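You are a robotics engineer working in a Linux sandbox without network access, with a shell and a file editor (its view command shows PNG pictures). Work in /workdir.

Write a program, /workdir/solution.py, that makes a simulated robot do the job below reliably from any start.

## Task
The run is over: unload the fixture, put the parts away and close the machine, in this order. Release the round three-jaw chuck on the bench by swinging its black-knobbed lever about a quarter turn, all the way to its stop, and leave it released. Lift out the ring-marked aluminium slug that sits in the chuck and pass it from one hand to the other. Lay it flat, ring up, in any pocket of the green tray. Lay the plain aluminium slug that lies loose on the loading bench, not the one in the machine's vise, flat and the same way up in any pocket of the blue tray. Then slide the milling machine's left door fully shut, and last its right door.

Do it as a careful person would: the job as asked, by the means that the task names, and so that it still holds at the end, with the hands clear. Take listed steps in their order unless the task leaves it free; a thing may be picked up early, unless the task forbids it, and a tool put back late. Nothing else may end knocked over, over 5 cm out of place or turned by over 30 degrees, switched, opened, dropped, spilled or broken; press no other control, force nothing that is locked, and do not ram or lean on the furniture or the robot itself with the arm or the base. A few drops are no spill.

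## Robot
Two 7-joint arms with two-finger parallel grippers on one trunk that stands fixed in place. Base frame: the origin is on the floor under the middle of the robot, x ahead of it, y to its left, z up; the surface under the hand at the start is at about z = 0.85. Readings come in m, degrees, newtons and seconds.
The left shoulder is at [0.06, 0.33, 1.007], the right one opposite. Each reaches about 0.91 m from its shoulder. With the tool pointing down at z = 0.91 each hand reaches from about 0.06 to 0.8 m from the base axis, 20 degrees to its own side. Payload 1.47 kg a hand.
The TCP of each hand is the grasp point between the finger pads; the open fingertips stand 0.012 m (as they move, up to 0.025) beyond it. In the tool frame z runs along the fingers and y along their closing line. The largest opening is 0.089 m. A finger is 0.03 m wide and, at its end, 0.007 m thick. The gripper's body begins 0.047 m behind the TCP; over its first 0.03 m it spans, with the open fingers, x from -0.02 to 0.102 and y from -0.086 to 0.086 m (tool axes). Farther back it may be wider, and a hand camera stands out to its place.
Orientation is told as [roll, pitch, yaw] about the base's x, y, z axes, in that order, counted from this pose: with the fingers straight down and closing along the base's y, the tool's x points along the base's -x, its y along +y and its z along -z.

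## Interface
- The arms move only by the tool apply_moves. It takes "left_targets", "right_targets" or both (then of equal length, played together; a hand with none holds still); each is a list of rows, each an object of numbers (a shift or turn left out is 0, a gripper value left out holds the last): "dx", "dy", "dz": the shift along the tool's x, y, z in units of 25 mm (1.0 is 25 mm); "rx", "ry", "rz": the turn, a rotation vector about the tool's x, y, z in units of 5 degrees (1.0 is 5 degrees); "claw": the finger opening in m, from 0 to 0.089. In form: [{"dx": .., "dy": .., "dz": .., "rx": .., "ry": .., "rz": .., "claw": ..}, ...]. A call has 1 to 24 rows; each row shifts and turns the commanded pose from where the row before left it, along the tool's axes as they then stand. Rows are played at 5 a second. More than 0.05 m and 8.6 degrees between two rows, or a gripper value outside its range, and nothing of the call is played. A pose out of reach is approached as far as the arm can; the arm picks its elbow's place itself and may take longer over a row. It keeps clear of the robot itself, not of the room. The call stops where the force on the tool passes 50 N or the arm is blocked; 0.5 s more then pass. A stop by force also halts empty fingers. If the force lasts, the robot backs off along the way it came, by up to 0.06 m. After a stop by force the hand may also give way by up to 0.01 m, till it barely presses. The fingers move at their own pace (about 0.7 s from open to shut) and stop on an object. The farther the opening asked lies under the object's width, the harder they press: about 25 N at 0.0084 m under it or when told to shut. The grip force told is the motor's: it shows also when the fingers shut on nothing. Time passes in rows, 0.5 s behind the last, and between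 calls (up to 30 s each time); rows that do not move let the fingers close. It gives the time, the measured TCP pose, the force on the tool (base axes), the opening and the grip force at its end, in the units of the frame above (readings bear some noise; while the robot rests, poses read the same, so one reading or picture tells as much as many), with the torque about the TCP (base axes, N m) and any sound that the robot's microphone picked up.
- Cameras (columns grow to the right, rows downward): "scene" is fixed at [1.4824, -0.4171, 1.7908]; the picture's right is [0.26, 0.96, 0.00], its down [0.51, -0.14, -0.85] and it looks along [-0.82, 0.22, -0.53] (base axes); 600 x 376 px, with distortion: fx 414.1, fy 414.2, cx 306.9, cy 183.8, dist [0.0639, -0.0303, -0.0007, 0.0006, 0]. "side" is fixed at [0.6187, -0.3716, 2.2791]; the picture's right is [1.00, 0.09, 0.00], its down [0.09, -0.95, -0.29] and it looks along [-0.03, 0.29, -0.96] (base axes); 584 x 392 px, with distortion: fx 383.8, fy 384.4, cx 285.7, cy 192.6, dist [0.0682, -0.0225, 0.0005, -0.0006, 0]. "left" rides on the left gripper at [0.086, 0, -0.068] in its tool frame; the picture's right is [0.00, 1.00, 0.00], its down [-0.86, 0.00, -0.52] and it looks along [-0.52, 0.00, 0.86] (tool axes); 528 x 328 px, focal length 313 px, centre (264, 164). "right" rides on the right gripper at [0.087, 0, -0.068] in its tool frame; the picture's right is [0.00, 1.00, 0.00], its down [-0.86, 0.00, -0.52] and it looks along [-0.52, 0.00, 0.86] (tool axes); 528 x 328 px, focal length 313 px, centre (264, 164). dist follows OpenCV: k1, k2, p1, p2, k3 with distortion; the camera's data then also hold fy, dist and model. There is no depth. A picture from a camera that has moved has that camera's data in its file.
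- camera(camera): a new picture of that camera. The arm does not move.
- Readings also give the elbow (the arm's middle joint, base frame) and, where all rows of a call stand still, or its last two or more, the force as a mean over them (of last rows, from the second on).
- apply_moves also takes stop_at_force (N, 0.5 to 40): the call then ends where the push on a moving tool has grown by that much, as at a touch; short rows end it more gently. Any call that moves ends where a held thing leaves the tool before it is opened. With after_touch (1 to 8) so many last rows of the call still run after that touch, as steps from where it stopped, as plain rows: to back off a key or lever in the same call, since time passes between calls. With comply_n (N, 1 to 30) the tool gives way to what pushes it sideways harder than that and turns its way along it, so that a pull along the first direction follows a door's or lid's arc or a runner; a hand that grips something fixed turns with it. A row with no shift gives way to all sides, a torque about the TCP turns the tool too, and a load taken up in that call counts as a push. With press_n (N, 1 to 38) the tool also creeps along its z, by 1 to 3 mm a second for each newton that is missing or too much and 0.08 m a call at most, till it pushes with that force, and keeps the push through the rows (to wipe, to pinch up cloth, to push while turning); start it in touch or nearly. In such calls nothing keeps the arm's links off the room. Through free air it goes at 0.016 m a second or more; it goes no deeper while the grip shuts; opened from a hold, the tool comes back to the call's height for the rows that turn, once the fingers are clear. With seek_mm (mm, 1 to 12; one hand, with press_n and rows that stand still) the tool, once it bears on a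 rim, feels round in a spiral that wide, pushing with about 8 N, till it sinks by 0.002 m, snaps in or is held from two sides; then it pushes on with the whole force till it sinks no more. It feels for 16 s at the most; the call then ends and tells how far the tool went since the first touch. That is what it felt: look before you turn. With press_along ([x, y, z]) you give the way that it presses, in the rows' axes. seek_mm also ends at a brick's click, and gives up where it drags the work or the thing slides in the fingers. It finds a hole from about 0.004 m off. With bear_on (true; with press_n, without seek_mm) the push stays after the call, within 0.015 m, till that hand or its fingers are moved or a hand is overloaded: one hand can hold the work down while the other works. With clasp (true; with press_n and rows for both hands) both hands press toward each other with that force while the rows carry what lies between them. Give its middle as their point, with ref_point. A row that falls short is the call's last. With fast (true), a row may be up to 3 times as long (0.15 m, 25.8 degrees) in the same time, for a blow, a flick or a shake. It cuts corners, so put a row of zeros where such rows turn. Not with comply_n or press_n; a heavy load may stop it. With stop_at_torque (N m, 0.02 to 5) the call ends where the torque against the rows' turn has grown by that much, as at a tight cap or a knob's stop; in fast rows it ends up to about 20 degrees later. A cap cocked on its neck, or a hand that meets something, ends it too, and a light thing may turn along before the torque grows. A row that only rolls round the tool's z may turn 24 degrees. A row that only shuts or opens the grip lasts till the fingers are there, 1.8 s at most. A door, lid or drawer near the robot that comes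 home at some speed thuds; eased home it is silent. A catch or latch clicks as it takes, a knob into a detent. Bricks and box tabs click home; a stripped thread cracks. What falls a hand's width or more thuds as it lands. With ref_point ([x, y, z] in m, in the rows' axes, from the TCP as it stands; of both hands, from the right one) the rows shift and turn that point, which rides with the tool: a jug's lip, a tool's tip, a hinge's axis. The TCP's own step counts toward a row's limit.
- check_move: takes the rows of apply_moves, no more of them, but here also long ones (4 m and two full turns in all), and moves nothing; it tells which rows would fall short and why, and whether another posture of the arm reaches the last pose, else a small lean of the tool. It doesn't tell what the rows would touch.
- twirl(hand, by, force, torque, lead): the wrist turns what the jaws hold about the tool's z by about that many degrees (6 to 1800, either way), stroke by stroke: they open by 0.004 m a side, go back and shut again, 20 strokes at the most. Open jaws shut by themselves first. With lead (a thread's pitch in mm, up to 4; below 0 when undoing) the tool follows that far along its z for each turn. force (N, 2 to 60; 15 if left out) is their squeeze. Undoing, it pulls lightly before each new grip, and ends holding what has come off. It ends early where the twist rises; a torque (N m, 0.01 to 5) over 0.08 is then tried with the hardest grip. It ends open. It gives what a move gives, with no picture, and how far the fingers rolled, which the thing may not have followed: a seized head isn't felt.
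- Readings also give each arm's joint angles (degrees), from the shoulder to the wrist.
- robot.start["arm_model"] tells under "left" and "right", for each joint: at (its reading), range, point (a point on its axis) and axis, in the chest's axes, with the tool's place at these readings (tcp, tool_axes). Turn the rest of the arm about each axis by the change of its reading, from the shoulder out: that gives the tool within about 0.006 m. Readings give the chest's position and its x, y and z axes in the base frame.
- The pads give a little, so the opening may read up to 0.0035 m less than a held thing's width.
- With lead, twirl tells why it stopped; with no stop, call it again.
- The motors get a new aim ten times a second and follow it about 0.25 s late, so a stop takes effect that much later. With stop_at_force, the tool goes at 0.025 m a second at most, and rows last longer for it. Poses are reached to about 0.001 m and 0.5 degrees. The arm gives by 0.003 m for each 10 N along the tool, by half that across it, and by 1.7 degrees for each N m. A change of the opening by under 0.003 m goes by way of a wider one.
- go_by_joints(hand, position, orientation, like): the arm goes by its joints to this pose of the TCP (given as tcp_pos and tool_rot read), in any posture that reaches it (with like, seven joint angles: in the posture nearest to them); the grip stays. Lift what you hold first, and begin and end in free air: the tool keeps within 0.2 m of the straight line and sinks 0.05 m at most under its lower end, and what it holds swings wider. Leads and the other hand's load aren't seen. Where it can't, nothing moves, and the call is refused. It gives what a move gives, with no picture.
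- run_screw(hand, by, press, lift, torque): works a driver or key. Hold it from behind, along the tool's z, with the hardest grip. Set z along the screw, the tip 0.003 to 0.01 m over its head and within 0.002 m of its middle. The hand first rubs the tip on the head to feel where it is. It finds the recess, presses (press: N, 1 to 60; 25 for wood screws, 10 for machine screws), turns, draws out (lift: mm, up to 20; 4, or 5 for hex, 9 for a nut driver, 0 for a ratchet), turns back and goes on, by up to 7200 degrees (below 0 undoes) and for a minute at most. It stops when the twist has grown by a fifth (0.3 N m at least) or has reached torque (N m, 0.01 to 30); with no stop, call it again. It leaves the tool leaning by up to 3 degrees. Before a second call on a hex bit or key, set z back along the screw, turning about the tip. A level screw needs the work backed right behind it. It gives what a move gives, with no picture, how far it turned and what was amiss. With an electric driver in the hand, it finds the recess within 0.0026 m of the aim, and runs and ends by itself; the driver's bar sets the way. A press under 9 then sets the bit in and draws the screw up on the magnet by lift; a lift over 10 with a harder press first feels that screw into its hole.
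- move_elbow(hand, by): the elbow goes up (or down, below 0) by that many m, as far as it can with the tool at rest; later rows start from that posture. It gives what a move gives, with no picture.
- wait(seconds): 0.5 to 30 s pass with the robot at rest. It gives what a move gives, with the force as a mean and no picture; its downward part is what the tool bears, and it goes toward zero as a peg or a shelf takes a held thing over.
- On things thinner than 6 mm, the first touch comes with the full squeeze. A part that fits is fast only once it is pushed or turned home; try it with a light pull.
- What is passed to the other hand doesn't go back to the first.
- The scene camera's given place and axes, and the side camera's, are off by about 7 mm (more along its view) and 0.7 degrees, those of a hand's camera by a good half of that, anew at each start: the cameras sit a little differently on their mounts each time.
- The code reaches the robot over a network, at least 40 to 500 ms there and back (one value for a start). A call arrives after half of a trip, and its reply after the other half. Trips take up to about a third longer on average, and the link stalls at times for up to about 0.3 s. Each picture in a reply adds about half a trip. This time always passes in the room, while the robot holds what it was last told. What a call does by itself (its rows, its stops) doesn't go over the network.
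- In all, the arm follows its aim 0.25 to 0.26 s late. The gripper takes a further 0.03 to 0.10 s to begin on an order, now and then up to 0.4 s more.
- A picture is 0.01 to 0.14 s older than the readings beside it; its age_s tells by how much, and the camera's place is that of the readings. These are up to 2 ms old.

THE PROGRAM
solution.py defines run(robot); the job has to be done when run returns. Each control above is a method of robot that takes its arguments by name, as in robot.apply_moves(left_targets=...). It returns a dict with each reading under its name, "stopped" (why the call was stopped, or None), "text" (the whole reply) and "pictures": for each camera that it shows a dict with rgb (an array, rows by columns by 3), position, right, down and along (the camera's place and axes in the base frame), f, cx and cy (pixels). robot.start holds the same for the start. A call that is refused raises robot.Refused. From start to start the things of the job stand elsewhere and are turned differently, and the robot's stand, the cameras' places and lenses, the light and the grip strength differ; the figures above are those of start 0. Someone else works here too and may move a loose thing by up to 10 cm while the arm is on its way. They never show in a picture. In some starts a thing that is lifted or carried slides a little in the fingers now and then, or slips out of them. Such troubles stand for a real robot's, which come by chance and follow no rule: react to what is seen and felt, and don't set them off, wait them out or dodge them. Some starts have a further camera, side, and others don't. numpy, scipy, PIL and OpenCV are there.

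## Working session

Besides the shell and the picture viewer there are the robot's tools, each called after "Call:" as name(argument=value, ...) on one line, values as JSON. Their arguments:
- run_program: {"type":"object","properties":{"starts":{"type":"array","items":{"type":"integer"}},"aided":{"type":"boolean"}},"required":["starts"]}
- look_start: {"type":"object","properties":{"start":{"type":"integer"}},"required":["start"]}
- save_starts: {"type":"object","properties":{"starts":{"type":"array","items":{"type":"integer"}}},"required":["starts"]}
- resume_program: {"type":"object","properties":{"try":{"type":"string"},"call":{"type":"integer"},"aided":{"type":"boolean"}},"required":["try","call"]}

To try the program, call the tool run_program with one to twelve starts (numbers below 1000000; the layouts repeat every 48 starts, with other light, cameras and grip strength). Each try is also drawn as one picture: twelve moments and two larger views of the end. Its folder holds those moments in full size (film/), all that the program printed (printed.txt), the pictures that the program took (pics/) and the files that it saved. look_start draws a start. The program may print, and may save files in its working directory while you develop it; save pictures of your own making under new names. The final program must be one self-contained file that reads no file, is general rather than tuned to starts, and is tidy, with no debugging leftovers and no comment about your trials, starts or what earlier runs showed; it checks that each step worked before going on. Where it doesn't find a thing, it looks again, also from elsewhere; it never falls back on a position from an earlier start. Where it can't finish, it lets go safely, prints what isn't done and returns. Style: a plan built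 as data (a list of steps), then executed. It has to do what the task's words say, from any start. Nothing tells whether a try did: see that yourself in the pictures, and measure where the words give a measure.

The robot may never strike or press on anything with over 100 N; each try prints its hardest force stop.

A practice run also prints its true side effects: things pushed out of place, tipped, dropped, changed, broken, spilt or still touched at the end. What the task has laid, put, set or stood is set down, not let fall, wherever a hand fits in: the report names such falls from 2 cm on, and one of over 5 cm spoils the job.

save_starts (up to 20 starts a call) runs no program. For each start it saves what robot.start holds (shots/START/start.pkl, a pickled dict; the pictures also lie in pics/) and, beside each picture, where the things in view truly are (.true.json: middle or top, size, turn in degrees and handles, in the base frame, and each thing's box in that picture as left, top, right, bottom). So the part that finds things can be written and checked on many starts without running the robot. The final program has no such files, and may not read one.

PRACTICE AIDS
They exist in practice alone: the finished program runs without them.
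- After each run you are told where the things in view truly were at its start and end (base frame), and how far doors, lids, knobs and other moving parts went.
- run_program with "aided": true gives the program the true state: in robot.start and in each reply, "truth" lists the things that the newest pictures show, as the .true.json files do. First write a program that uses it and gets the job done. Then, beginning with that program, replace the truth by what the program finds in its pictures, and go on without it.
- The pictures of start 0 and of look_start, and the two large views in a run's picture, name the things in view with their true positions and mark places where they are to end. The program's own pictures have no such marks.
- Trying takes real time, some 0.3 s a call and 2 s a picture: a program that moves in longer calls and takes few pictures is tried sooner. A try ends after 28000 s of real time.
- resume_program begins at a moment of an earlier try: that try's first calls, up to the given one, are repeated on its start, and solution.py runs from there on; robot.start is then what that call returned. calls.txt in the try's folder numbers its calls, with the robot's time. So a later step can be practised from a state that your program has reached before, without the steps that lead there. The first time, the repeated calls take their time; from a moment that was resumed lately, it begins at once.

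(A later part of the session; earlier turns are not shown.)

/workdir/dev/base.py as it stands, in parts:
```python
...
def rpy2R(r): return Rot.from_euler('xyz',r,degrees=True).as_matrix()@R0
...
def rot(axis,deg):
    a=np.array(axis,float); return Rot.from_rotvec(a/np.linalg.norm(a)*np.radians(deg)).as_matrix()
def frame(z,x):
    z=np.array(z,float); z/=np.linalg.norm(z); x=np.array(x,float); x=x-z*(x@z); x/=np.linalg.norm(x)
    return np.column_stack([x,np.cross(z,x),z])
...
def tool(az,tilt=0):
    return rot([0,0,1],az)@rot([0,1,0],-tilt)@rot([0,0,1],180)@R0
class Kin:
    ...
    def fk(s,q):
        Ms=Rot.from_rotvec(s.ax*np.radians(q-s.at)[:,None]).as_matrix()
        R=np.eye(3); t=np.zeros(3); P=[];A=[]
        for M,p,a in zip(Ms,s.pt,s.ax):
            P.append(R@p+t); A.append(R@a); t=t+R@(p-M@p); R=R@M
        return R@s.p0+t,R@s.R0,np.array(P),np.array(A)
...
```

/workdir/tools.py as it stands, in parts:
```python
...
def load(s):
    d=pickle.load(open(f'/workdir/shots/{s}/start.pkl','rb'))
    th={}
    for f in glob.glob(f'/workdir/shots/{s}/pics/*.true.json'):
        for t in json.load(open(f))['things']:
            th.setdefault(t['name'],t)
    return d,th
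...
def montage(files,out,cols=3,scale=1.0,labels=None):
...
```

```bash
cd /workdir; cut -c1-190 runs/009_start0/log.txt | grep -v '^arc\|^grip' | tail -62
```

```text
park left t 75.6 err [-1.3 -0.1 -1.1] F [0.5, -0.3, -0.1] w 0.0703 q [-8, -7, 5, 103, 0, 83, -3] 
set right t 77.7 err [-0.1 -0.3  0.2] F [0.3, -0.1, -2.2] w 0.0577 q [149, -77, -106, 87, -2, 31, -84] 
set right t 80.0 err [ 0.1  2.1 20.8] F [1.1, 0.2, 0.4] w 0.0577 q [150, -78, -106, 87, -2, 30, -85] stopped in row 7 (right hand): the force on the tool changed by as much as was asked; the
  z [0.686  0.0208 0.8858]
up right t 83.7 err [ 0.4 -1.5 -1.1] F [0.9, -0.4, -0.4] w 0.0753 q [148, -71, -103, 87, -2, 34, -78] 
  look laid [0.688, 0.04, 0.865] tilt 0 in tool [-87.8   0.1  60.1] 
hover right t 87.2 err [-0.8 -4.8 -0.6] F [-0.4, 1.2, -0.7] w 0.0884 q [175, -67, -98, 55, -62, 79, 7] 
  look slug_hover [0.688, 0.04, 0.865] tilt 0 in tool [-25.8   8.3 100.9] 
down right t 92.0 err [-0.1  0.9 -0.1] F [-0.8, -0.6, -0.2] w 0.0884 q [172, -72, -101, 62, -65, 70, 10] 
lift right t 95.9 err [ 1.3 -3.2 -0.6] F [-0.5, 0.1, -1.9] w 0.0594 q [175, -69, -94, 54, -67, 81, 7] 
  look held [0.688, 0.038, 0.943] tilt 1 in tool [-6.2  0.5 20.6] 
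carry right t 101.2 err [-2.4  1.5 -2.7] F [0.6, -0.1, -1.6] w 0.0584 q [64, -80, -47, 146, -47, 103, 53] 
  look tray_hover [0.307, -0.388, 0.95] tilt 17 in tool [-6.1  0.2 22.3] 
over right t 103.2 err [ 2.4 -0.9 -0.5] F [0.6, -0.3, -0.8] w 0.0584 q [67, -79, -60, 147, -58, 96, 52] 
  look tray_low [0.346, -0.399, 0.894] tilt 17 in tool [-6.9  0.8 22.8] 
set right t 106.4 err [ 1.4  0.5 11.9] F [0.3, 0.6, -2.2] w 0.0584 q [66, -79, -62, 149, -60, 94, 52] stopped in row 9 (right hand): the force on the tool changed by as much as was asked; th
  z [ 0.352  -0.3986  0.9002]
up right t 109.0 err [ 0.5 -0.   0.7] F [0.2, 0.6, 0.0] w 0.0716 q [67, -77, -51, 142, -50, 100, 51] 
  look placed [0.353, -0.396, 0.87] tilt 0 in tool [  7.5  -2.9 100.7] 
  pocket err [ 8.4  1.8 15. ]
park right t 111.6 err [-0.2 -1.4 -0.8] F [-0.1, -0.3, 0.0] w 0.0716 q [72, -78, -31, 131, -58, 96, 38] 
hover left t 113.5 err [ 0.8  0.  -0.8] F [-0.2, 0.5, -0.3] w 0.0886 q [-16, -13, -3, 131, 0, 62, 0] 
  look slug_hover [0.434, 0.463, 0.865] tilt 0 in tool [ -1.1  -0.5 104.2] 
down left t 118.3 err [ 0.  -1.3  0.4] F [0.6, -0.4, -1.5] w 0.0886 q [-15, -7, -3, 139, 0, 47, 0] 
lift left t 121.7 err [-0.4  1.7  0.5] F [0.4, 0.1, 0.2] w 0.0 q [-15, -13, -3, 131, -1, 61, 0] 
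  look held [0.452, 0.379, 0.865] tilt 0 in tool [-11.9  86.9 100.4] 
carry left t 126.8 err [-1.6 -1.   0.5] F [-0.1, -0.9, 0.5] w 0.0 q [21, -1, 34, 116, 0, 64, 0] 
  look tray_hover [0.452, 0.379, 0.865] tilt 0 in tool [-290.4 -355.1  110. ] 
over left t 130.1 err [ 50.7 199.1  -9.1] F [-0.1, 0.0, 0.3] w 0.0 q [68, 60, 27, 21, -24, 100, 22] 
  look tray_low [0.452, 0.379, 0.865] tilt 0 in tool [-472.4 -556.4  130.3] 
set left t 134.6 err [ 47.3 193.5  16.9] F [0.2, 0.6, -0.6] w 0.0 q [70, 58, 15, 25, -13, 97, 20] 
  z [ 0.2471 -0.3279  0.9934]
up left t 139.5 err [ 1.4 -1.6 -2. ] F [0.5, 1.1, 0.1] w 0.0716 q [38, 5, 18, 110, -1, 63, 1] 
  look placed [0.452, 0.379, 0.865] tilt 0 in tool [-321.4 -355.    99. ] 
  pocket err [117.  462.2  10. ]
park left t 143.7 err [1.2 0.9 2.8] F [0.2, 0.1, -0.1] w 0.0716 q [10, -46, -10, 135, -9, 59, 2] 
dview left t 147.3 err [-0.4 -0.7 -2.2] F [0.4, 0.1, 0.5] w 0.0875 q [71, -50, -95, 157, -39, -61, -30] 
dview left t 150.4 err [-24.8  89.3   1.6] F [0.1, -0.1, -0.4] w 0.0875 q [175, -23, -141, 135, 38, -94, -28] 
dview left t 153.8 err [ 2.1 -1.8 -0.8] F [0.6, 0.1, 0.2] w 0.0875 q [129, -20, -132, 124, -19, -41, -1] 
dview left t 156.8 err [0.1 3.8 2.8] F [-0.3, -0.3, -0.2] w 0.0698 q [141, -35, -135, 104, -12, -33, -14] 
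din left t 162.0 err [-1.5  0.9  0.8] F [0.3, 0.4, 0.3] w 0.0698 q [154, -46, -142, 84, -10, -27, -18] 
slide left t 175.6 err [  3.7 108.1  -0.3] F [1.2, 9.9, -0.6] w 0.0363 q [174, -69, -100, 56, 35, -32, -103] 
home left t 184.3 err [ -1.4 120.5  -3.2] F [9.7, 11.7, 3.5] w 0.0366 q [174, -70, -99, 57, 33, -32, -101] 
  at [-0.00142998  0.10550756 -0.00317156] 1] chest axes: [[1.0, 0.0, -0.0002], [0.0, 1.0, -0.0004], [0.0002, 0.0004, 1.0]]
loose left t 186.0 err [-3.1 -7.9 -1.6] F [6.2, 7.1, 2.9] w 0.0453 q [174, -70, -98, 59, 32, -32, -101] 
back left t 187.5 err [ 56.3 -32.7  -9.1] F [0.5, 0.6, 0.9] w 0.0441 q [172, -70, -97, 62, 31, -34, -100] stopped in row 1 (left hand): the force on the tool changed by as much as was asked;
back left t 189.6 err [0.2 0.2 0.4] F [0.9, 0.1, -0.1] w 0.0881 q [135, -69, -77, 120, 28, -57, -92] 
  door 0.1087
park left t 193.0 err [-2.8 -4.4 -2.1] F [-1.0, 0.2, -0.5] w 0.0881 q [91, -40, -43, 98, 130, -87, -138] 
dview right t 195.9 err [-1.3  1.1  1. ] F [0.1, 0.6, 0.2] w 0.0879 q [62, -115, -83, 145, -160, 17, 55] 
dview right t 197.8 err [ -65.9 -245.4    0.8] F [-1.2, 0.5, 0.0] w 0.0879 q [69, -115, -82, 152, -175, 35, 65] 
dview right t 201.3 err [-1.1 -0.6 -1.3] F [-0.3, 0.5, -0.5] w 0.0879 q [92, -78, -85, 104, -126, 10, 48] 
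dview right t 204.1 err [-0.7 -2.4  1.5] F [-0.1, -0.2, -0.2] w 0.0699 q [110, -80, -89, 84, -120, 8, 40] 
din right t 209.2 err [ 0.6  3.2 -1.3] F [-0.1, -0.3, 0.6] w 0.0699 q [126, -80, -94, 66, -106, 5, 26] 
slide right t 226.4 err [  6.5 -12.7   1.8] F [4.7, -9.5, -1.5] w 0.0363 q [153, -83, -85, 61, -136, 17, 49] 
home right t 231.9 err [  5.3 -10.6   1.6] F [0.8, -3.0, 0.1] w 0.0342 q [157, -84, -84, 60, -140, 19, 52] stopped in row 22 (right hand): the force on the tool changed by as much as was ask
  at [0.00527002 0.00439244 0.00162844] ked; the commanded pose now lies on the row's line, as far along as the tool got
loose right t 233.6 err [-1.1  2.5  0.3] F [0.8, -0.1, -0.2] w 0.0435 q [156, -84, -84, 60, -139, 19, 51] 
back right t 237.2 err [0.3 0.6 0.1] F [-0.2, 0.6, 0.5] w 0.0435 q [139, -84, -82, 85, -146, 27, 60] 
back right t 239.0 err [-1.5  1.   0.3] F [0.8, 0.0, 0.3] w 0.0885 q [115, -82, -76, 117, -146, 34, 68] 
  door -0.0
park right t 242.2 err [-0.2 -2.3 -0.9] F [0.2, 0.1, -0.1] w 0.0885 q [74, -66, -30, 122, -53, 93, 39] 
```

```bash
cd /workdir && cut -c1-150 runs/009_start0/log.txt | grep -v '^arc\|^grip' | head -26; python - <<'EOF'
from tools import *
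from dev.base import *
import numpy as np
np.set_printoptions(precision=3,suppress=True,linewidth=200)
d,th=load(0)
for h in ('left','right'):
    k=Kin(d,h); p,R,P,A=k.fk(np.zeros(7)); print(h,p,'\n',R,'\n',P,'\n',A)
Q=np.array([[load(s)[0][h+'_joint angles'] for h in ('left','right')] for s in range(48)])
print(Q.min(0),Q.max(0),sep='\n')
EOF
```

```text
home left 3.3 [-16.3, -43.6, -0.4, 123.0, 8.7, 71.0, -17.2] None
home right 7.9 [17.9, -56.4, 0.1, 127.9, -9.1, 79.0, 17.3] None
chuck left t 11.7 err [-1.2 -1.3  1.4] F [0.0, -0.9, -0.3] w 0.0885 q [-15, -13, 17, 128, 5, 33, -1] 
knob left t 15.3 err [2.7 2.1 0.3] F [0.0, -0.3, 0.2] w 0.0499 q [-16, 2, 26, 113, -1, 64, 40] 
knob left t 19.2 err [-1.7  0.4 -1.3] F [0.7, -0.9, -0.4] w 0.0499 q [-15, 5, 26, 120, -2, 54, 42] 
up left t 38.8 err [0.7 0.5 0.5] F [0.7, 0.1, -0.8] w 0.0504 q [-31, 11, 23, 101, -5, 68, -71] 
hover left t 42.3 err [-0.7 -0.4  0.6] F [0.5, 0.7, -0.6] w 0.0853 q [-13, 23, 19, 84, -7, 73, 6] 
  look chuck_hover [0.64, 0.31, 0.917] tilt 0 in tool [-5.6 -0.2 73.6] 
down left t 46.3 err [ 0.   1.1 -0.1] F [0.1, 0.0, -0.1] w 0.0853 q [-13, 25, 18, 91, -8, 64, 6] 
lift left t 50.0 err [-0.2 -1.6  0.4] F [-0.2, 0.5, -2.5] w 0.058 q [-12, 23, 18, 87, -7, 70, 6] 
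  look held [0.64, 0.309, 0.952] tilt 0 in tool [-5.9 -0.6 13.4] 
rpre right t 54.7 err [-1.2 -1.8  1.4] F [-0.4, -1.4, 0.0] w 0.0798 q [125, -68, -98, 85, 2, 57, -80] 
carry left t 58.4 err [-7.8 57.6 -1.9] F [-0.6, 0.9, -2.8] w 0.058 q [20, 60, 17, 25, -16, 94, 18] 
carry left t 59.7 err [-14.5  86.5  27.7] F [-0.4, -0.2, -2.8] w 0.058 q [19, 63, 19, 21, -13, 94, 17] 
  look offer [0.686, 0.031, 0.945] tilt 5 in tool [-6.5  0.2 13.2] 
rpre right t 62.9 err [-0.1 -0.4 -0.8] F [0.2, 0.2, -0.2] w 0.0798 q [140, -72, -101, 91, 0, 38, -79] 
rin right t 66.8 err [ 1.2 -1.4 -0.1] F [0.0, -1.8, 0.6] w 0.0798 q [148, -73, -104, 87, 1, 33, -79] 
off left t 71.8 err [ -2.4  -5.5 -56.6] F [1.5, 1.0, 0.9] w 0.0699 q [19, 62, 19, 22, -13, 94, 17] 
  look taken [0.686, 0.034, 0.943] tilt 6 in tool [ 2.   0.  15.2] 
park left t 75.6 err [-1.3 -0.1 -1.1] F [0.5, -0.3, -0.1] w 0.0703 q [-8, -7, 5, 103, 0, 83, -3] 
set right t 77.7 err [-0.1 -0.3  0.2] F [0.3, -0.1, -2.2] w 0.0577 q [149, -77, -106, 87, -2, 31, -84] 
set right t 80.0 err [ 0.1  2.1 20.8] F [1.1, 0.2, 0.4] w 0.0577 q [150, -78, -106, 87, -2, 30, -85] stopped in row 7 (right hand): the force on the t
  z [0.686  0.0208 0.8858]
up right t 83.7 err [ 0.4 -1.5 -1.1] F [0.9, -0.4, -0.4] w 0.0753 q [148, -71, -103, 87, -2, 34, -78] 
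  look laid [0.688, 0.04, 0.865] tilt 0 in tool [-87.8   0.1  60.1] 
hover right t 87.2 err [-0.8 -4.8 -0.6] F [-0.4, 1.2, -0.7] w 0.0884 q [175, -67, -98, 55, -62, 79, 7] 
left [-0.041  0.33   1.889] 
 [[-1. -0. -0.]
 [ 0. -1.  0.]
 [-0.  0.  1.]] 
 [[ 0.06   0.33   1.007]
 [ 0.06   0.33   1.007]
 [ 0.06   0.33   1.3  ]
 [ 0.113  0.33   1.3  ]
 [ 0.035  0.33   1.643]
 [ 0.035  0.33   1.643]
 [-0.041  0.33   1.74 ]] 
 [[ 0.  0. -1.]
 [ 0.  1.  0.]
 [-0. -0. -1.]
 [ 0.  1. -0.]
 [ 0.  0. -1.]
 [ 0.  1. -0.]
 [ 0. -0. -1.]]
right [-0.041 -0.33   1.89 ] 
 [[-1. -0. -0.]
 [ 0. -1.  0.]
 [-0.  0.  1.]] 
 [[ 0.06  -0.33   1.007]
 [ 0.06  -0.33   1.007]
 [ 0.06  -0.33   1.3  ]
 [ 0.112 -0.33   1.3  ]
 [ 0.035 -0.33   1.643]
 [ 0.035 -0.33   1.643]
 [-0.041 -0.33   1.74 ]] 
 [[ 0.  0.  1.]
 [ 0.  1.  0.]
 [-0. -0.  1.]
 [ 0.  1.  0.]
 [ 0.  0.  1.]
 [ 0.  1. -0.]
 [-0.  0.  1.]]
[[  43.   -36.9  -21.2   58.3  -16.4  125.1 -144.9]
 [ -51.5  -37.4   -8.5   20.9   -5.1  114.1 -136.2]]
[[  67.9  -11.2   -3.4   80.9   -1.4  135.1 -134.1]
 [  54.9   22.3   25.5   99.6   16.7  136.7  156.2]]
```

```bash
cd /workdir && cat > dev/k1.py <<'EOF'
from tools import *
from dev.base import *
np.set_printoptions(precision=3,suppress=True,linewidth=200)
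d,th=load(0)
K={h:Kin(d,h) for h in('left','right')}
def ik(h,p,R):
    k=K[h]; sg=1 if h=='right' else -1
    dd=p-k.pt[0]; q=np.array([sg*np.degrees(np.arctan2(dd[1],dd[0])),20,0,90,0,60,0.])
    for i in range(40):
        pp,RR,P,A=k.fk(q)
        e=np.r_[p-pp,0.3*Rot.from_matrix(R@RR.T).as_rotvec()]
        J=np.vstack([np.cross(A,pp-P).T,0.3*A.T]); J[:,2]=0
        s=J.T@np.linalg.solve(J@J.T+2e-4*np.eye(6),e)
        s*=min(1,0.4/(np.abs(s).max()+1e-9))
        q=np.clip(q+np.degrees(s),k.rng[:,0]+5,k.rng[:,1]-5); q[3]=max(q[3],28)
    return q,np.linalg.norm(e)
if __name__=='__main__':
  for Y in (-25,-10,5):
    print('Y',Y)
    T=rot([0,0,1],Y)@rot([1,0,0],-30)
    for x in (0.60,0.64,0.67,0.70):
        line=''
        for y in np.arange(-0.12,0.13,0.04):
            H=np.array([x,y,0.93]); o=[]
            for h,p,R in (('left',H,T@tool(0)),('right',H,T@tool(98,100)),('right',H+[0,0,0.04],tool(28))):
                q,e=ik(h,p,R); o.append('%3d'%q[3] if e<0.001 else '  -')
            line+=' |'+''.join(o)
        print(x,line)
  T=rot([0,0,1],-10)@rot([1,0,0],-30)
  print(ik('left',np.array([0.66,0,0.93]),T@tool(0)),ik('right',np.array([0.66,0,0.93]),T@tool(98,100)))
  for y in (-0.45,-0.3,-0.1,0.05):
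    for tilt in (75,80,85):
      az=np.degrees(np.arctan2(y+0.33,0.818)); R=tool(az,tilt); print(y,tilt,ik('right',np.array([0.879,y,1.10])-R[:,2]*0.01,R))
EOF
python -m dev.k1
```

```text
Y -25
0.6  | 56119 88 | 65119 83 | 72117 77 | 78114 70 | 82111 59 | 85107 44 | 87102  -
0.64  |  -111 76 | 43110 70 | 54108 63 | 62106 52 | 67102 31 | 71 98  - | 74 93  -
0.67  |  -103 64 |  -103 57 |  -101 46 | 44 98  - | 52 95  - | 57 91  - | 61 86  -
0.7  |  - 96 48 |  - 95 33 |  - 93  - |  - 91  - |  - 87  - | 31 83  - | 40 77  -
Y -10
0.6  | 71107 88 | 78107 83 | 84106 77 | 89104 70 | 92101 59 | 95 98 44 | 97 93  -
0.64  | 54 97 76 | 64 97 70 | 71 96 63 | 76 94 52 | 80 91 31 | 83 88  - | 86 83  -
0.67  |  - 89 64 | 48 88 57 | 58 87 46 | 64 86  - | 69 83  - | 73 79  - | 75 74  -
0.7  |  - 79 48 |  - 79 33 | 35 78  - | 48 76  - | 55 73  - | 60 69  - | 63 63  -
Y 5
0.6  | 81 91 88 | 88 91 83 | 93 91 77 | 98 89 70 |101 86 59 |104 83 44 |106 79  -
0.64  | 68 79 76 | 76 79 70 | 82 78 63 | 87 76 52 | 91 74 31 | 94 70  - | 96 64  -
0.67  | 55 67 64 | 65 68 57 | 72 67 46 | 77 65  - | 81 61  - | 85 57  - | 87 50  -
0.7  | 31 53 48 | 50 53 33 | 59 52  - | 66 49  - | 71 44  - | 74 35  - | 77  -  -
(array([19.901, 41.293,  0.   , 69.22 , 32.229, 67.413, -2.211]), np.float64(4.234432255242168e-16)) (array([  12.106,   38.89 ,    0.   ,   88.987,   81.973,   67.462, -119.635]), np.float64(5.143610103237978e-16))
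-0.45 75 (array([ -8.33 ,  39.174,   0.   ,  81.489,   0.055, -15.656,  -0.042]), np.float64(3.031276850239807e-16))
-0.45 80 (array([ -8.333,  41.243,   0.   ,  82.017,   0.033, -23.253,  -0.021]), np.float64(3.777140949163498e-16))
-0.45 85 (array([ -8.334,  43.914,   0.   ,  81.458,   0.025, -30.366,  -0.013]), np.float64(4.113432649409676e-16))
-0.3 75 (array([  2.085,  37.447,   0.   ,  84.371,  -0.052, -16.811,   0.052]), np.float64(3.744962710543914e-16))
-0.3 80 (array([  2.088,  39.553,   0.   ,  84.892,  -0.028, -24.439,   0.031]), np.float64(3.5732579209074093e-16))
-0.3 85 (array([  2.089,  42.241,   0.   ,  84.368,  -0.019, -31.602,   0.022]), np.float64(3.698685098035999e-16))
-0.1 75 (array([ 15.635,  44.411,   0.   ,  72.615,  -0.328, -12.019,   0.309]), np.float64(3.459033232572019e-14))
-0.1 80 (array([ 15.659,  46.372,   0.   ,  73.179,  -0.136, -19.544,   0.127]), np.float64(3.71151766704634e-16))
-0.1 85 (array([ 15.665,  49.018,   0.   ,  72.494,  -0.088, -26.505,   0.083]), np.float64(7.344662318339747e-16))
0.05 75 (array([24.911, 62.34 ,  0.   , 40.992,  0.285,  1.675, -0.279]), np.float64(4.171497626390224e-16))
0.05 80 (array([25.013, 63.78 ,  0.   , 42.187,  1.081, -5.96 , -1.051]), np.float64(0.00010705792642543097))
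0.05 85 (array([ 24.828,  66.947,   0.   ,  40.191,  -0.425, -12.132,   0.416]), np.float64(6.3973515185754e-15))
```

```bash
cd /workdir && python - <<'EOF'
from tools import *
from dev.base import *
np.set_printoptions(precision=2,suppress=True,linewidth=200)
D=pickle.load(open('runs/009_start0/data.pkl','rb'))
print(D[0]['pic'].keys())
def rel(p,P,R):
    C=np.array([p['right'],p['down'],p['along']]).T
    N=np.array([[0,1,0],[-np.cos(np.radians(31.1)),0,-np.sin(np.radians(31.1))],[-np.sin(np.radians(31.1)),0,np.cos(np.radians(31.1))]]).T
    return np.r_[R.T@(np.array(p['position'])-P)*1000,np.degrees(Rot.from_matrix(N.T@R.T@C).as_rotvec())]
for h in ('left','right'):
    X=np.array([rel(d['pic'],d['tcp'],d['R']) for d in D if d['hand']==h]); print(h,len(X),X.mean(0),X.std(0))
    X=np.array([rel(d['pictures'][h],np.array(d[h+'_tcp_pos']),rpy2R(d[h+'_tool_rot'])) for d in (load(s)[0] for s in range(48))]); print(h,len(X),X.mean(0),X.std(0))
ims=[]
for s in (0,5,17,33):
    d,_=load(s); im=d['pictures']['left']['rgb'][215:328,:,::-1]
    ims+= [(255*(im[:,30:170]/255.)**0.6).astype(np.uint8),(255*(im[:,360:500]/255.)**0.6).astype(np.uint8)]
montage(ims,'v/a.png',cols=4,scale=3)
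EOF
```

```text
dict_keys(['position', 'right', 'down', 'along', 'f', 'cx', 'cy', 'age_s', 'rgb'])
left 17 [ 86.81  -0.18 -67.92  -0.01  -0.04  -0.01] [0.26 0.39 0.61 0.06 0.04 0.05]
left 48 [ 86.6    0.03 -68.    -0.04  -0.     0.  ] [0.35 0.34 0.15 0.05 0.05 0.06]
right 15 [ 85.87  -0.86 -67.46  -0.    -0.01  -0.04] [0.27 0.4  0.77 0.13 0.09 0.04]
right 48 [ 86.5    0.04 -66.69  -0.05  -0.01   0.  ] [1.14 1.05 0.34 0.05 0.05 0.06]
```

View /workdir/v/a.png

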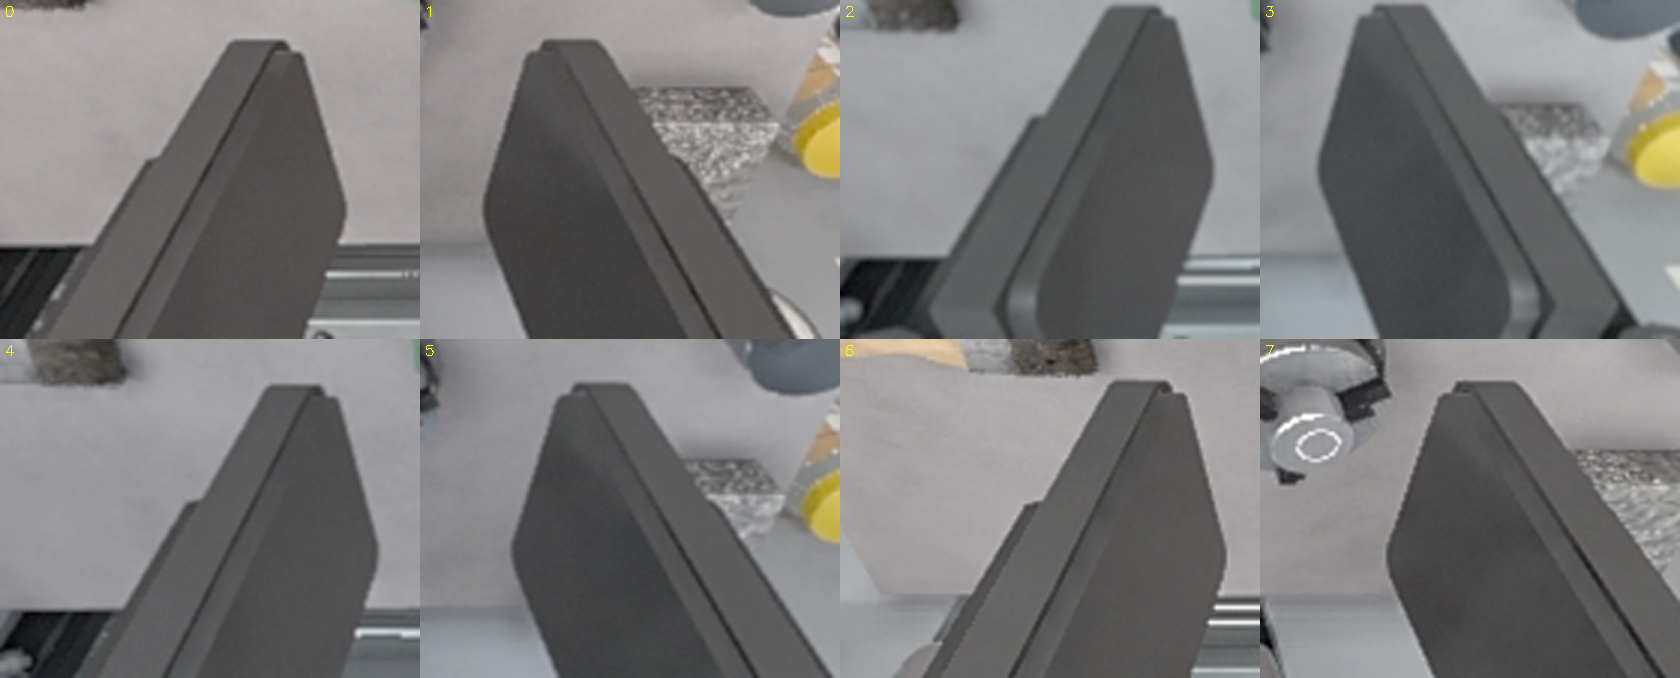

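```bash
cd /workdir && cat > src/a_head.py <<'EOF'
"""Unload the chuck, put both slugs into their trays and shut the mill's doors.

All places come from the two hand cameras. Lengths are in metres, angles in
degrees, forces in newtons; places are in the base frame unless said otherwise.
"""
import itertools
from collections import namedtuple

import cv2
import numpy as np
from scipy.spatial.transform import Rotation

# Sizes of the things; heights are above the floor.
BENCH = 0.85
SLUG_RADIUS, SLUG_HEIGHT, SLUG_CHAMFER, RING_RADIUS = 0.029, 0.030, 0.0015, 0.014
TRAY_HALF = np.array([0.113, 0.0765])
TRAY_FLOOR, TRAY_RIM = BENCH + 0.005, BENCH + 0.018
POCKETS = [(u, v) for u in (-0.074, 0.0, 0.074) for v in (-0.0373, 0.0373)]
TRAY_HUES = {"green": (95, 165), "blue": (195, 240)}
CHUCK_FOOT_RADIUS, CHUCK_PLATE_RADIUS, CHUCK_PLATE = 0.08, 0.0625, BENCH + 0.053
KNOB_RADIUS, KNOB_MIDDLE = 0.011, BENCH + 0.053
HANDLE_RADIUS, SHUT_HANDLE_GAP = 0.014, 0.061

X, Y, Z = np.eye(3)


class Setback(Exception):
    """A step could not be done."""


# --------------------------------------------------------------------------- geometry

def turn(axis, degrees):
    """Rotation matrix about a unit axis."""
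    return Rotation.from_rotvec(np.radians(degrees) * np.asarray(axis)).as_matrix()


def heading(degrees):
    """Level unit vectors at these azimuths."""
    angle = np.radians(degrees)
    return np.stack([np.cos(angle), np.sin(angle), 0 * angle], -1)


def azimuth(vector):
    return np.degrees(np.arctan2(vector[1], vector[0]))


def wrap(degrees, period=360):
    return (degrees + period / 2) % period - period / 2


def at_height(point, z):
    return np.array([point[0], point[1], z])


def apart(a, b):
    """Level distance between two points."""
    return np.hypot(a[0] - b[0], a[1] - b[1])


def aim(towards, tilt=0):
    """Tool axes with the camera on the side of an azimuth and the fingers tilted from
    straight down towards it."""
    return turn(Z, towards) @ turn(Y, -tilt) @ turn(X, 180)


def grid(*axes):
    """All combinations of the values along each axis, one a row."""
    return np.stack(np.meshgrid(*axes, indexing="ij"), -1).reshape(-1, len(axes))


def around(middle, reach, step):
    """A grid of rows about the middle row."""
    return middle + grid(*[np.arange(-r, r + s / 2, s) for r, s in zip(reach, step)])


def best_fit(score, middle, reach, step):
    """The row of numbers with the highest score: on a grid first, then ever finer."""
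    rows = around(np.asarray(middle, float), reach, step)
    step = np.where(np.asarray(reach) > 0, step, 0.0)
    moves = np.unique(grid(*[(-s, 0, s) for s in step]), axis=0)
    for scale in (0.5, 0.5, 0.5, 0.25, 0.25, 0.25, 0.12, 0.12, 0):
        values = np.concatenate([score(rows[i:i + 2000]) for i in range(0, len(rows), 2000)])
        best = rows[values.argmax()]
        rows = best + scale * moves
    return best, values.max()
EOF
cat > src/b_view.py <<'EOF'


# --------------------------------------------------------------------------- pictures

def fingertip(opening):
    """How far the fingertips stand beyond the TCP at this opening."""
    return np.sqrt(0.055 ** 2 - (opening / 2 - 0.009) ** 2) - 0.030


def sample(image, pixels):
    """Image values at places given as (..., 2), zero outside."""
    flat = (pixels.reshape(-1, 2) - 0.5).astype(np.float32)
    count = len(flat)
    flat = np.pad(flat, ((0, -count % 1024), (0, 0))).reshape(-1, 1024, 2)
    values = cv2.remap(image, flat, None, cv2.INTER_LINEAR).reshape(flat.size // 2, -1)
    return values[:count].reshape(pixels.shape[:-1] + image.shape[2:])


def slopes(image):
    """Change of an image per pixel, to the right and downward."""
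    smooth = cv2.GaussianBlur(image, (0, 0), 0.7)
    return np.dstack([cv2.Sobel(smooth, cv2.CV_32F, 1, 0), cv2.Sobel(smooth, cv2.CV_32F, 0, 1)]) / 8


class View:
    """A hand camera's picture with the pose it was taken from."""

    def __init__(self, picture, tcp, tool, opening, mount):
        self.tcp, self.tool, self.opening = tcp, tool, opening
        self.origin = tcp + tool @ mount
        self.axes = np.array([picture["right"], picture["down"], picture["along"]], float).T
        self.focal, self.centre = picture["f"], np.array([picture["cx"], picture["cy"]])
        rgb = np.asarray(picture["rgb"], np.float32)
        self.rgb = rgb * (120 / np.median(rgb.mean(2)))
        self.grey = self.rgb.mean(2)
        self.slopes = slopes(self.grey)
        self.clear = np.ones_like(self.grey)
        self.clear[[0, -1]] = self.clear[:, [0, -1]] = 0
        half, tip = opening / 2, fingertip(opening)
        for side in (-1, 1):
            for x, y, z in ((0.0155, (0, 0.0075), (0, -0.05)), (0.011, (0, 0.013), (-0.005, -0.05)),
                            (0.016, (0, 0.04), (-0.034, -0.06))):
                self.hide(tcp + grid((-x, x), side * (half + np.array(y)), tip + np.array(z)) @ tool.T)

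    def project(self, points):
        local = (points - self.origin) @ self.axes
        return self.centre + self.focal * local[..., :2] / np.maximum(local[..., 2:], 0.01)

    def hide(self, points):
        """Leave out the part of the picture that these points span."""
        hull = cv2.convexHull(self.project(points).astype(np.int32))
        cv2.fillConvexPoly(self.clear, hull, 0)
        cv2.polylines(self.clear, [hull], True, 0, 5)

    def values(self, image, points):
        """Image values where these points appear, and how far each is in sight."""
        pixels = self.project(points)
        return sample(image, pixels), sample(self.clear, pixels)

    def crossing(self, points, outwards, along, field=None):
        """Slope of the picture across and along an outline, and how far it is in sight."""
        pixels = self.project(points)
        tangent = self.project(points + 0.001 * along) - pixels
        tangent /= np.linalg.norm(tangent, axis=-1, keepdims=True) + 1e-9
        normal = tangent[..., ::-1] * (1, -1)
        out = self.project(points + 0.001 * outwards) - pixels
        normal *= np.sign((normal * out).sum(-1, keepdims=True))
        slope = sample(self.slopes if field is None else field, pixels)
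        return (slope * normal).sum(-1), (slope * tangent).sum(-1), sample(self.clear, pixels)

    def edges(self, points, outwards, along):
        """How clearly each point lies on an edge that runs that way, and how far it is in sight."""
        across, lengthwise, seen = self.crossing(points, outwards, along)
        power = across ** 2
        return power ** 1.15 / (power + 8 * lengthwise ** 2 + 2) / 2, seen


def finger_outline(opening):
    """Points on the fingers' outline as their camera sees it, with the outward and the
    lengthwise direction at each, in the tool frame."""
    half, tip = opening / 2, fingertip(opening)
    lines = [((0.0140, half + 0.0025, tip), (0.0140, half + 0.0060, tip), Z),
             ((0.0090, half, tip - 0.0005), (-0.0090, half, tip - 0.0005), Z),
             ((-0.0145, half, tip - 0.0060), (-0.0145, half, tip - 0.0180), -X),
             ((0.0150, half + 0.0070, tip - 0.0030), (0.0150, half + 0.0070, tip - 0.0100), Y)]
    rows = [(point * flip, out * flip, (np.subtract(b, a)) * flip * 100)
            for flip in (np.array([1, 1, 1]), np.array([1, -1, 1]))
            for a, b, out in lines for point in np.linspace(a, b, 8)]
    return np.array(rows).transpose(1, 0, 2)


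def mount_error(views):
    """How far the camera sits from its assumed place, judged by the fingers in its pictures."""
    def score(shifts):
        total = 0
        for view in views:
            points, outwards, along = finger_outline(view.opening)
            points = view.tcp + (points - shifts[:, None]) @ view.tool.T
            across = view.crossing(points, outwards @ view.tool.T, along @ view.tool.T)[0]
            total = total + np.sqrt(np.maximum(across, 0)).mean(1)
        return total / len(views)

    return best_fit(score, np.zeros(3), [0.009] * 3, [0.001] * 3)
EOF
cat > dev/lib.py <<'EOF'
import sys,glob,pickle,json,numpy as np,cv2
sys.path.insert(0,'/workdir')
from tools import load,montage
from dev.base import rpy2R
np.set_printoptions(precision=2,suppress=True,linewidth=200)
exec(''.join(open(f).read() for f in sorted(glob.glob('/workdir/src/*.py'))))
MOUNT0=np.array([0.0865,0,-0.068])
def start_view(s,h,mount=MOUNT0,d=None):
    d=d or load(s)[0]
    return View(d['pictures'][h],np.array(d[h+'_tcp_pos']),rpy2R(d[h+'_tool_rot']),d[h+'_gripper_width'],mount)
def draw(v,pts=(),scale=1,crop=None,gamma=0.7):
    im=(255*np.clip(v.rgb/255,0,1)**gamma).astype(np.uint8)[:,:,::-1].copy()
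    im=cv2.resize(im,None,fx=scale,fy=scale,interpolation=cv2.INTER_CUBIC)
    for i,P in enumerate(pts):
        for u in v.project(np.asarray(P,float).reshape(-1,3))*scale:
            if abs(u).max()<1e4: cv2.circle(im,(int(u[0]),int(u[1])),1,[(0,0,255),(0,255,0),(255,0,255),(0,255,255)][i%4],-1 if scale>1 else 0)
    if crop: im=im[crop[1]*scale:crop[3]*scale,crop[0]*scale:crop[2]*scale]
    return im
EOF
cat > dev/t_mount.py <<'EOF'
from dev.lib import *
import time
E=[];res=[];ims=[];M={}
for s in range(48):
    d=load(s)[0]
    for h in('left','right'):
        v=start_view(s,h,d=d); e,q=mount_error([v]); E.append(np.r_[e*1000,q]); M[s,h]=MOUNT0+e
        v=start_view(s,h,MOUNT0+e,d); P,O,A=finger_outline(v.opening)
        offs=np.linspace(-0.0012,0.0012,25)
        a=v.crossing(v.tcp+(P+offs[:,None,None]*O)@v.tool.T,O@v.tool.T,A@v.tool.T)[0]
        res.append(offs[a.reshape(25,8,8).mean(2).argmax(0)]*1000)
        if s in(0,5) and h=='left':
            for c in((30,215,170,328),(360,215,500,328)): ims.append(draw(v,[v.tcp+P@v.tool.T],3,c))
E=np.array(E); print(E.mean(0),E.std(0),E.min(0),E.max(0)); print(np.median(res,0),np.std(res,0))
pickle.dump(M,open('v/mounts.pkl','wb'))
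montage(ims,'v/a.png',cols=4)
EOF
time python -m dev.t_mount
```

```text
[-0.94  0.11  1.26  4.37] [3.18 2.46 4.3  0.65] [-9.   -6.25 -9.25  1.85] [ 6.75  6.12 11.25  5.61]
[-0.1  0.   0.5  0.2  0.   0.1  0.5  0.1] [0.42 0.28 0.43 0.17 0.35 0.26 0.72 0.19]
real	0m26.094s
user	0m22.048s
sys	0m4.595s
```

View /workdir/v/a.png

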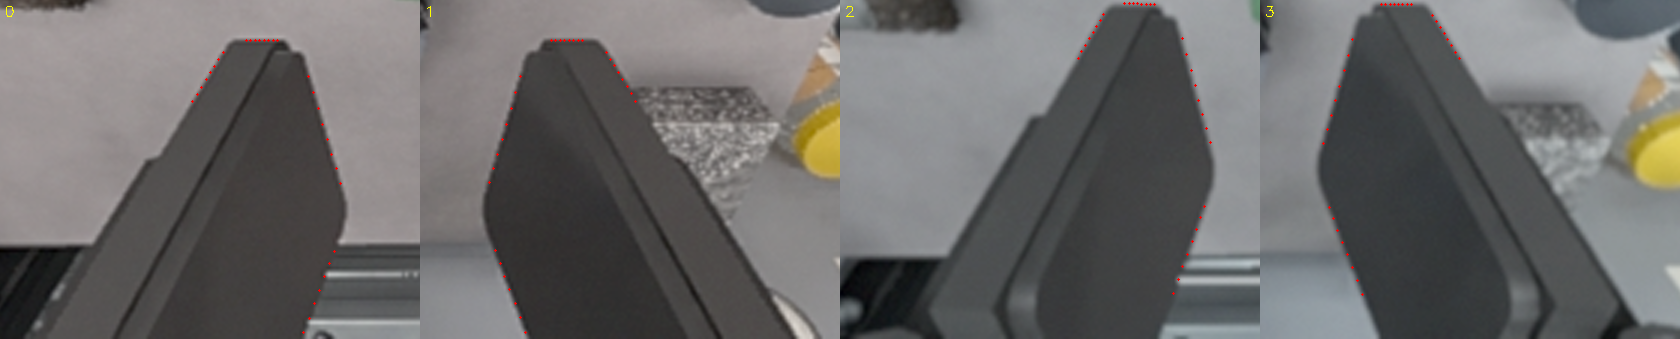

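```bash
cd /workdir && python - <<'EOF'
import re
s=open('src/b_view.py').read()
s=s.replace('''        self.origin = tcp + tool @ mount
        self.axes = np.array([picture["right"], picture["down"], picture["along"]], float).T
''','''        axes = np.array([picture["right"], picture["down"], picture["along"]], float).T
        self.origin = tcp + tool @ CAMERA_PLACE + axes @ mount[:3]
        self.axes = axes @ turn(Z, mount[3])
''')
s=s[:s.index('def mount_error')]+'''def fit_mount(views):
    """How a camera sits on its mount (a shift along its own axes, and its roll), judged by
    where it shows the fingers."""
    def score(rows):
        total = 0
        for view in views:
            points, outwards, along = finger_outline(view.opening) @ view.tool.T
            points = points + view.tcp - (rows[:, :3] @ view.axes.T)[:, None]
            points -= np.radians(rows[:, 3, None, None]) * np.cross(view.axes[:, 2], points - view.origin)
            total = total + np.sqrt(np.maximum(view.crossing(points, outwards, along)[0], 0)).mean(1)
        return total / len(views)

    rough, _ = best_fit(score, np.zeros(4), (0.010, 0.010, 0.014, 0), (0.001, 0.001, 0.001, 1))
    return best_fit(score, rough, (0.001, 0.001, 0.002, 1.2), (0.0005, 0.0005, 0.0005, 0.3))
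'''
s=s.replace("((-0.0145, half, tip - 0.0060), (-0.0145, half, tip - 0.0180), -X)","((-0.0150, half, tip - 0.0060), (-0.0150, half, tip - 0.0180), -X)")
s=s.replace("((0.0150, half + 0.0070, tip - 0.0030), (0.0150, half + 0.0070, tip - 0.0100), Y)","((0.0150, half + 0.0071, tip - 0.0030), (0.0150, half + 0.0071, tip - 0.0100), Y)")
open('src/b_view.py','w').write(s)
s=open('src/a_head.py').read()
s=s.replace("X, Y, Z = np.eye(3)","CAMERA_PLACE = np.array([0.0865, 0.0, -0.068])  # in the tool frame\n\nX, Y, Z = np.eye(3)")
open('src/a_head.py','w').write(s)
s=open('dev/lib.py').read().replace("MOUNT0=np.array([0.0865,0,-0.068])","MOUNT0=np.zeros(4)")
open('dev/lib.py','w').write(s)
s=open('dev/t_mount.py').read().replace("mount_error","fit_mount").replace("np.r_[e*1000,q]","np.r_[e[:3]*1000,e[3],q]")
open('dev/t_mount.py','w').write(s)
EOF
time python -m dev.t_mount
cat > dev/t2.py <<'EOF'
from dev.lib import *
D=pickle.load(open('runs/009_start0/data.pkl','rb'))
M={}
for h in('left','right'):
    vs=[View(d['pic'],d['tcp'],d['R'],d['w'],MOUNT0) for d in D if d['hand']==h and d['tag'] in('survey','knob','slug_hover','placed','laid','chuck')]
    for v in vs: e,q=fit_mount([v]); print(h,v.opening,e*[1000,1000,1000,1],q)
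    M[h]=fit_mount([start_view(0,h),vs[0]])[0]
ims=[]
a=heading(np.arange(0,360,10))
for d in D:
    if d['tag'] in('chuck_hover','slug_hover','held','laid','placed','taken') :
        n='ring-marked aluminium slug'
        if not any(t['name']==n for t in d['truth']) or (d['hand']=='left' and d['tag']=='slug_hover'): n='round aluminium slug'
        c=np.array(d['known'][n]['centre']); v=View(d['pic'],d['tcp'],d['R'],d['w'],M[d['hand']])
        u=v.project(c+0.005*Z).astype(int); x0=np.clip(u[0]-100,0,328); y0=np.clip(u[1]-85,0,158)
        if len(ims)<8: ims.append(draw(v,[c+0.015*Z+a*0.0275,c-0.0135*Z+a*0.029],2,(x0,y0,x0+200,y0+170)))
montage(ims,'v/a.png',cols=4)
EOF
python -m dev.t2
```

```text
[-0.07  0.05  1.87 -0.01  4.69] [2.51 2.45 5.   0.28 0.54] [-6.44 -5.81 -8.62 -0.9   3.67] [ 5.93  5.44 15.5   0.56  6.02]
[ 0.   0.1  0.   0.1  0.   0.1 -0.1  0.1] [0.15 0.1  0.21 0.06 0.13 0.1  0.57 0.07]
left 0.0885 [ 0.5  -0.68  1.81 -0.04] 5.438476306860756
left 0.0885 [ 0.31 -0.62  1.8   0.11] 5.801840884411625
left 0.0499 [ 0.18 -0.5   1.13 -0.04] 5.7635543594476895
left 0.0886 [ 0.56 -0.69  0.69  0.08] 5.5643141370874485
left 0.0716 [ 0.37 -0.81  1.44  0.  ] 4.675100037636886
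right 0.0888 [-2.88 -3.63  1.19 -0.37] 5.201260748713904
right 0.0753 [-2.88 -3.44  1.13 -0.49] 4.118124922994173
right 0.0884 [-2.75 -3.56  1.   -0.22] 5.139100183766045
right 0.0716 [-2.38 -3.69  1.06 -0.15] 3.922372124115099
real	0m59.408s
user	0m47.890s
sys	0m13.106s
```

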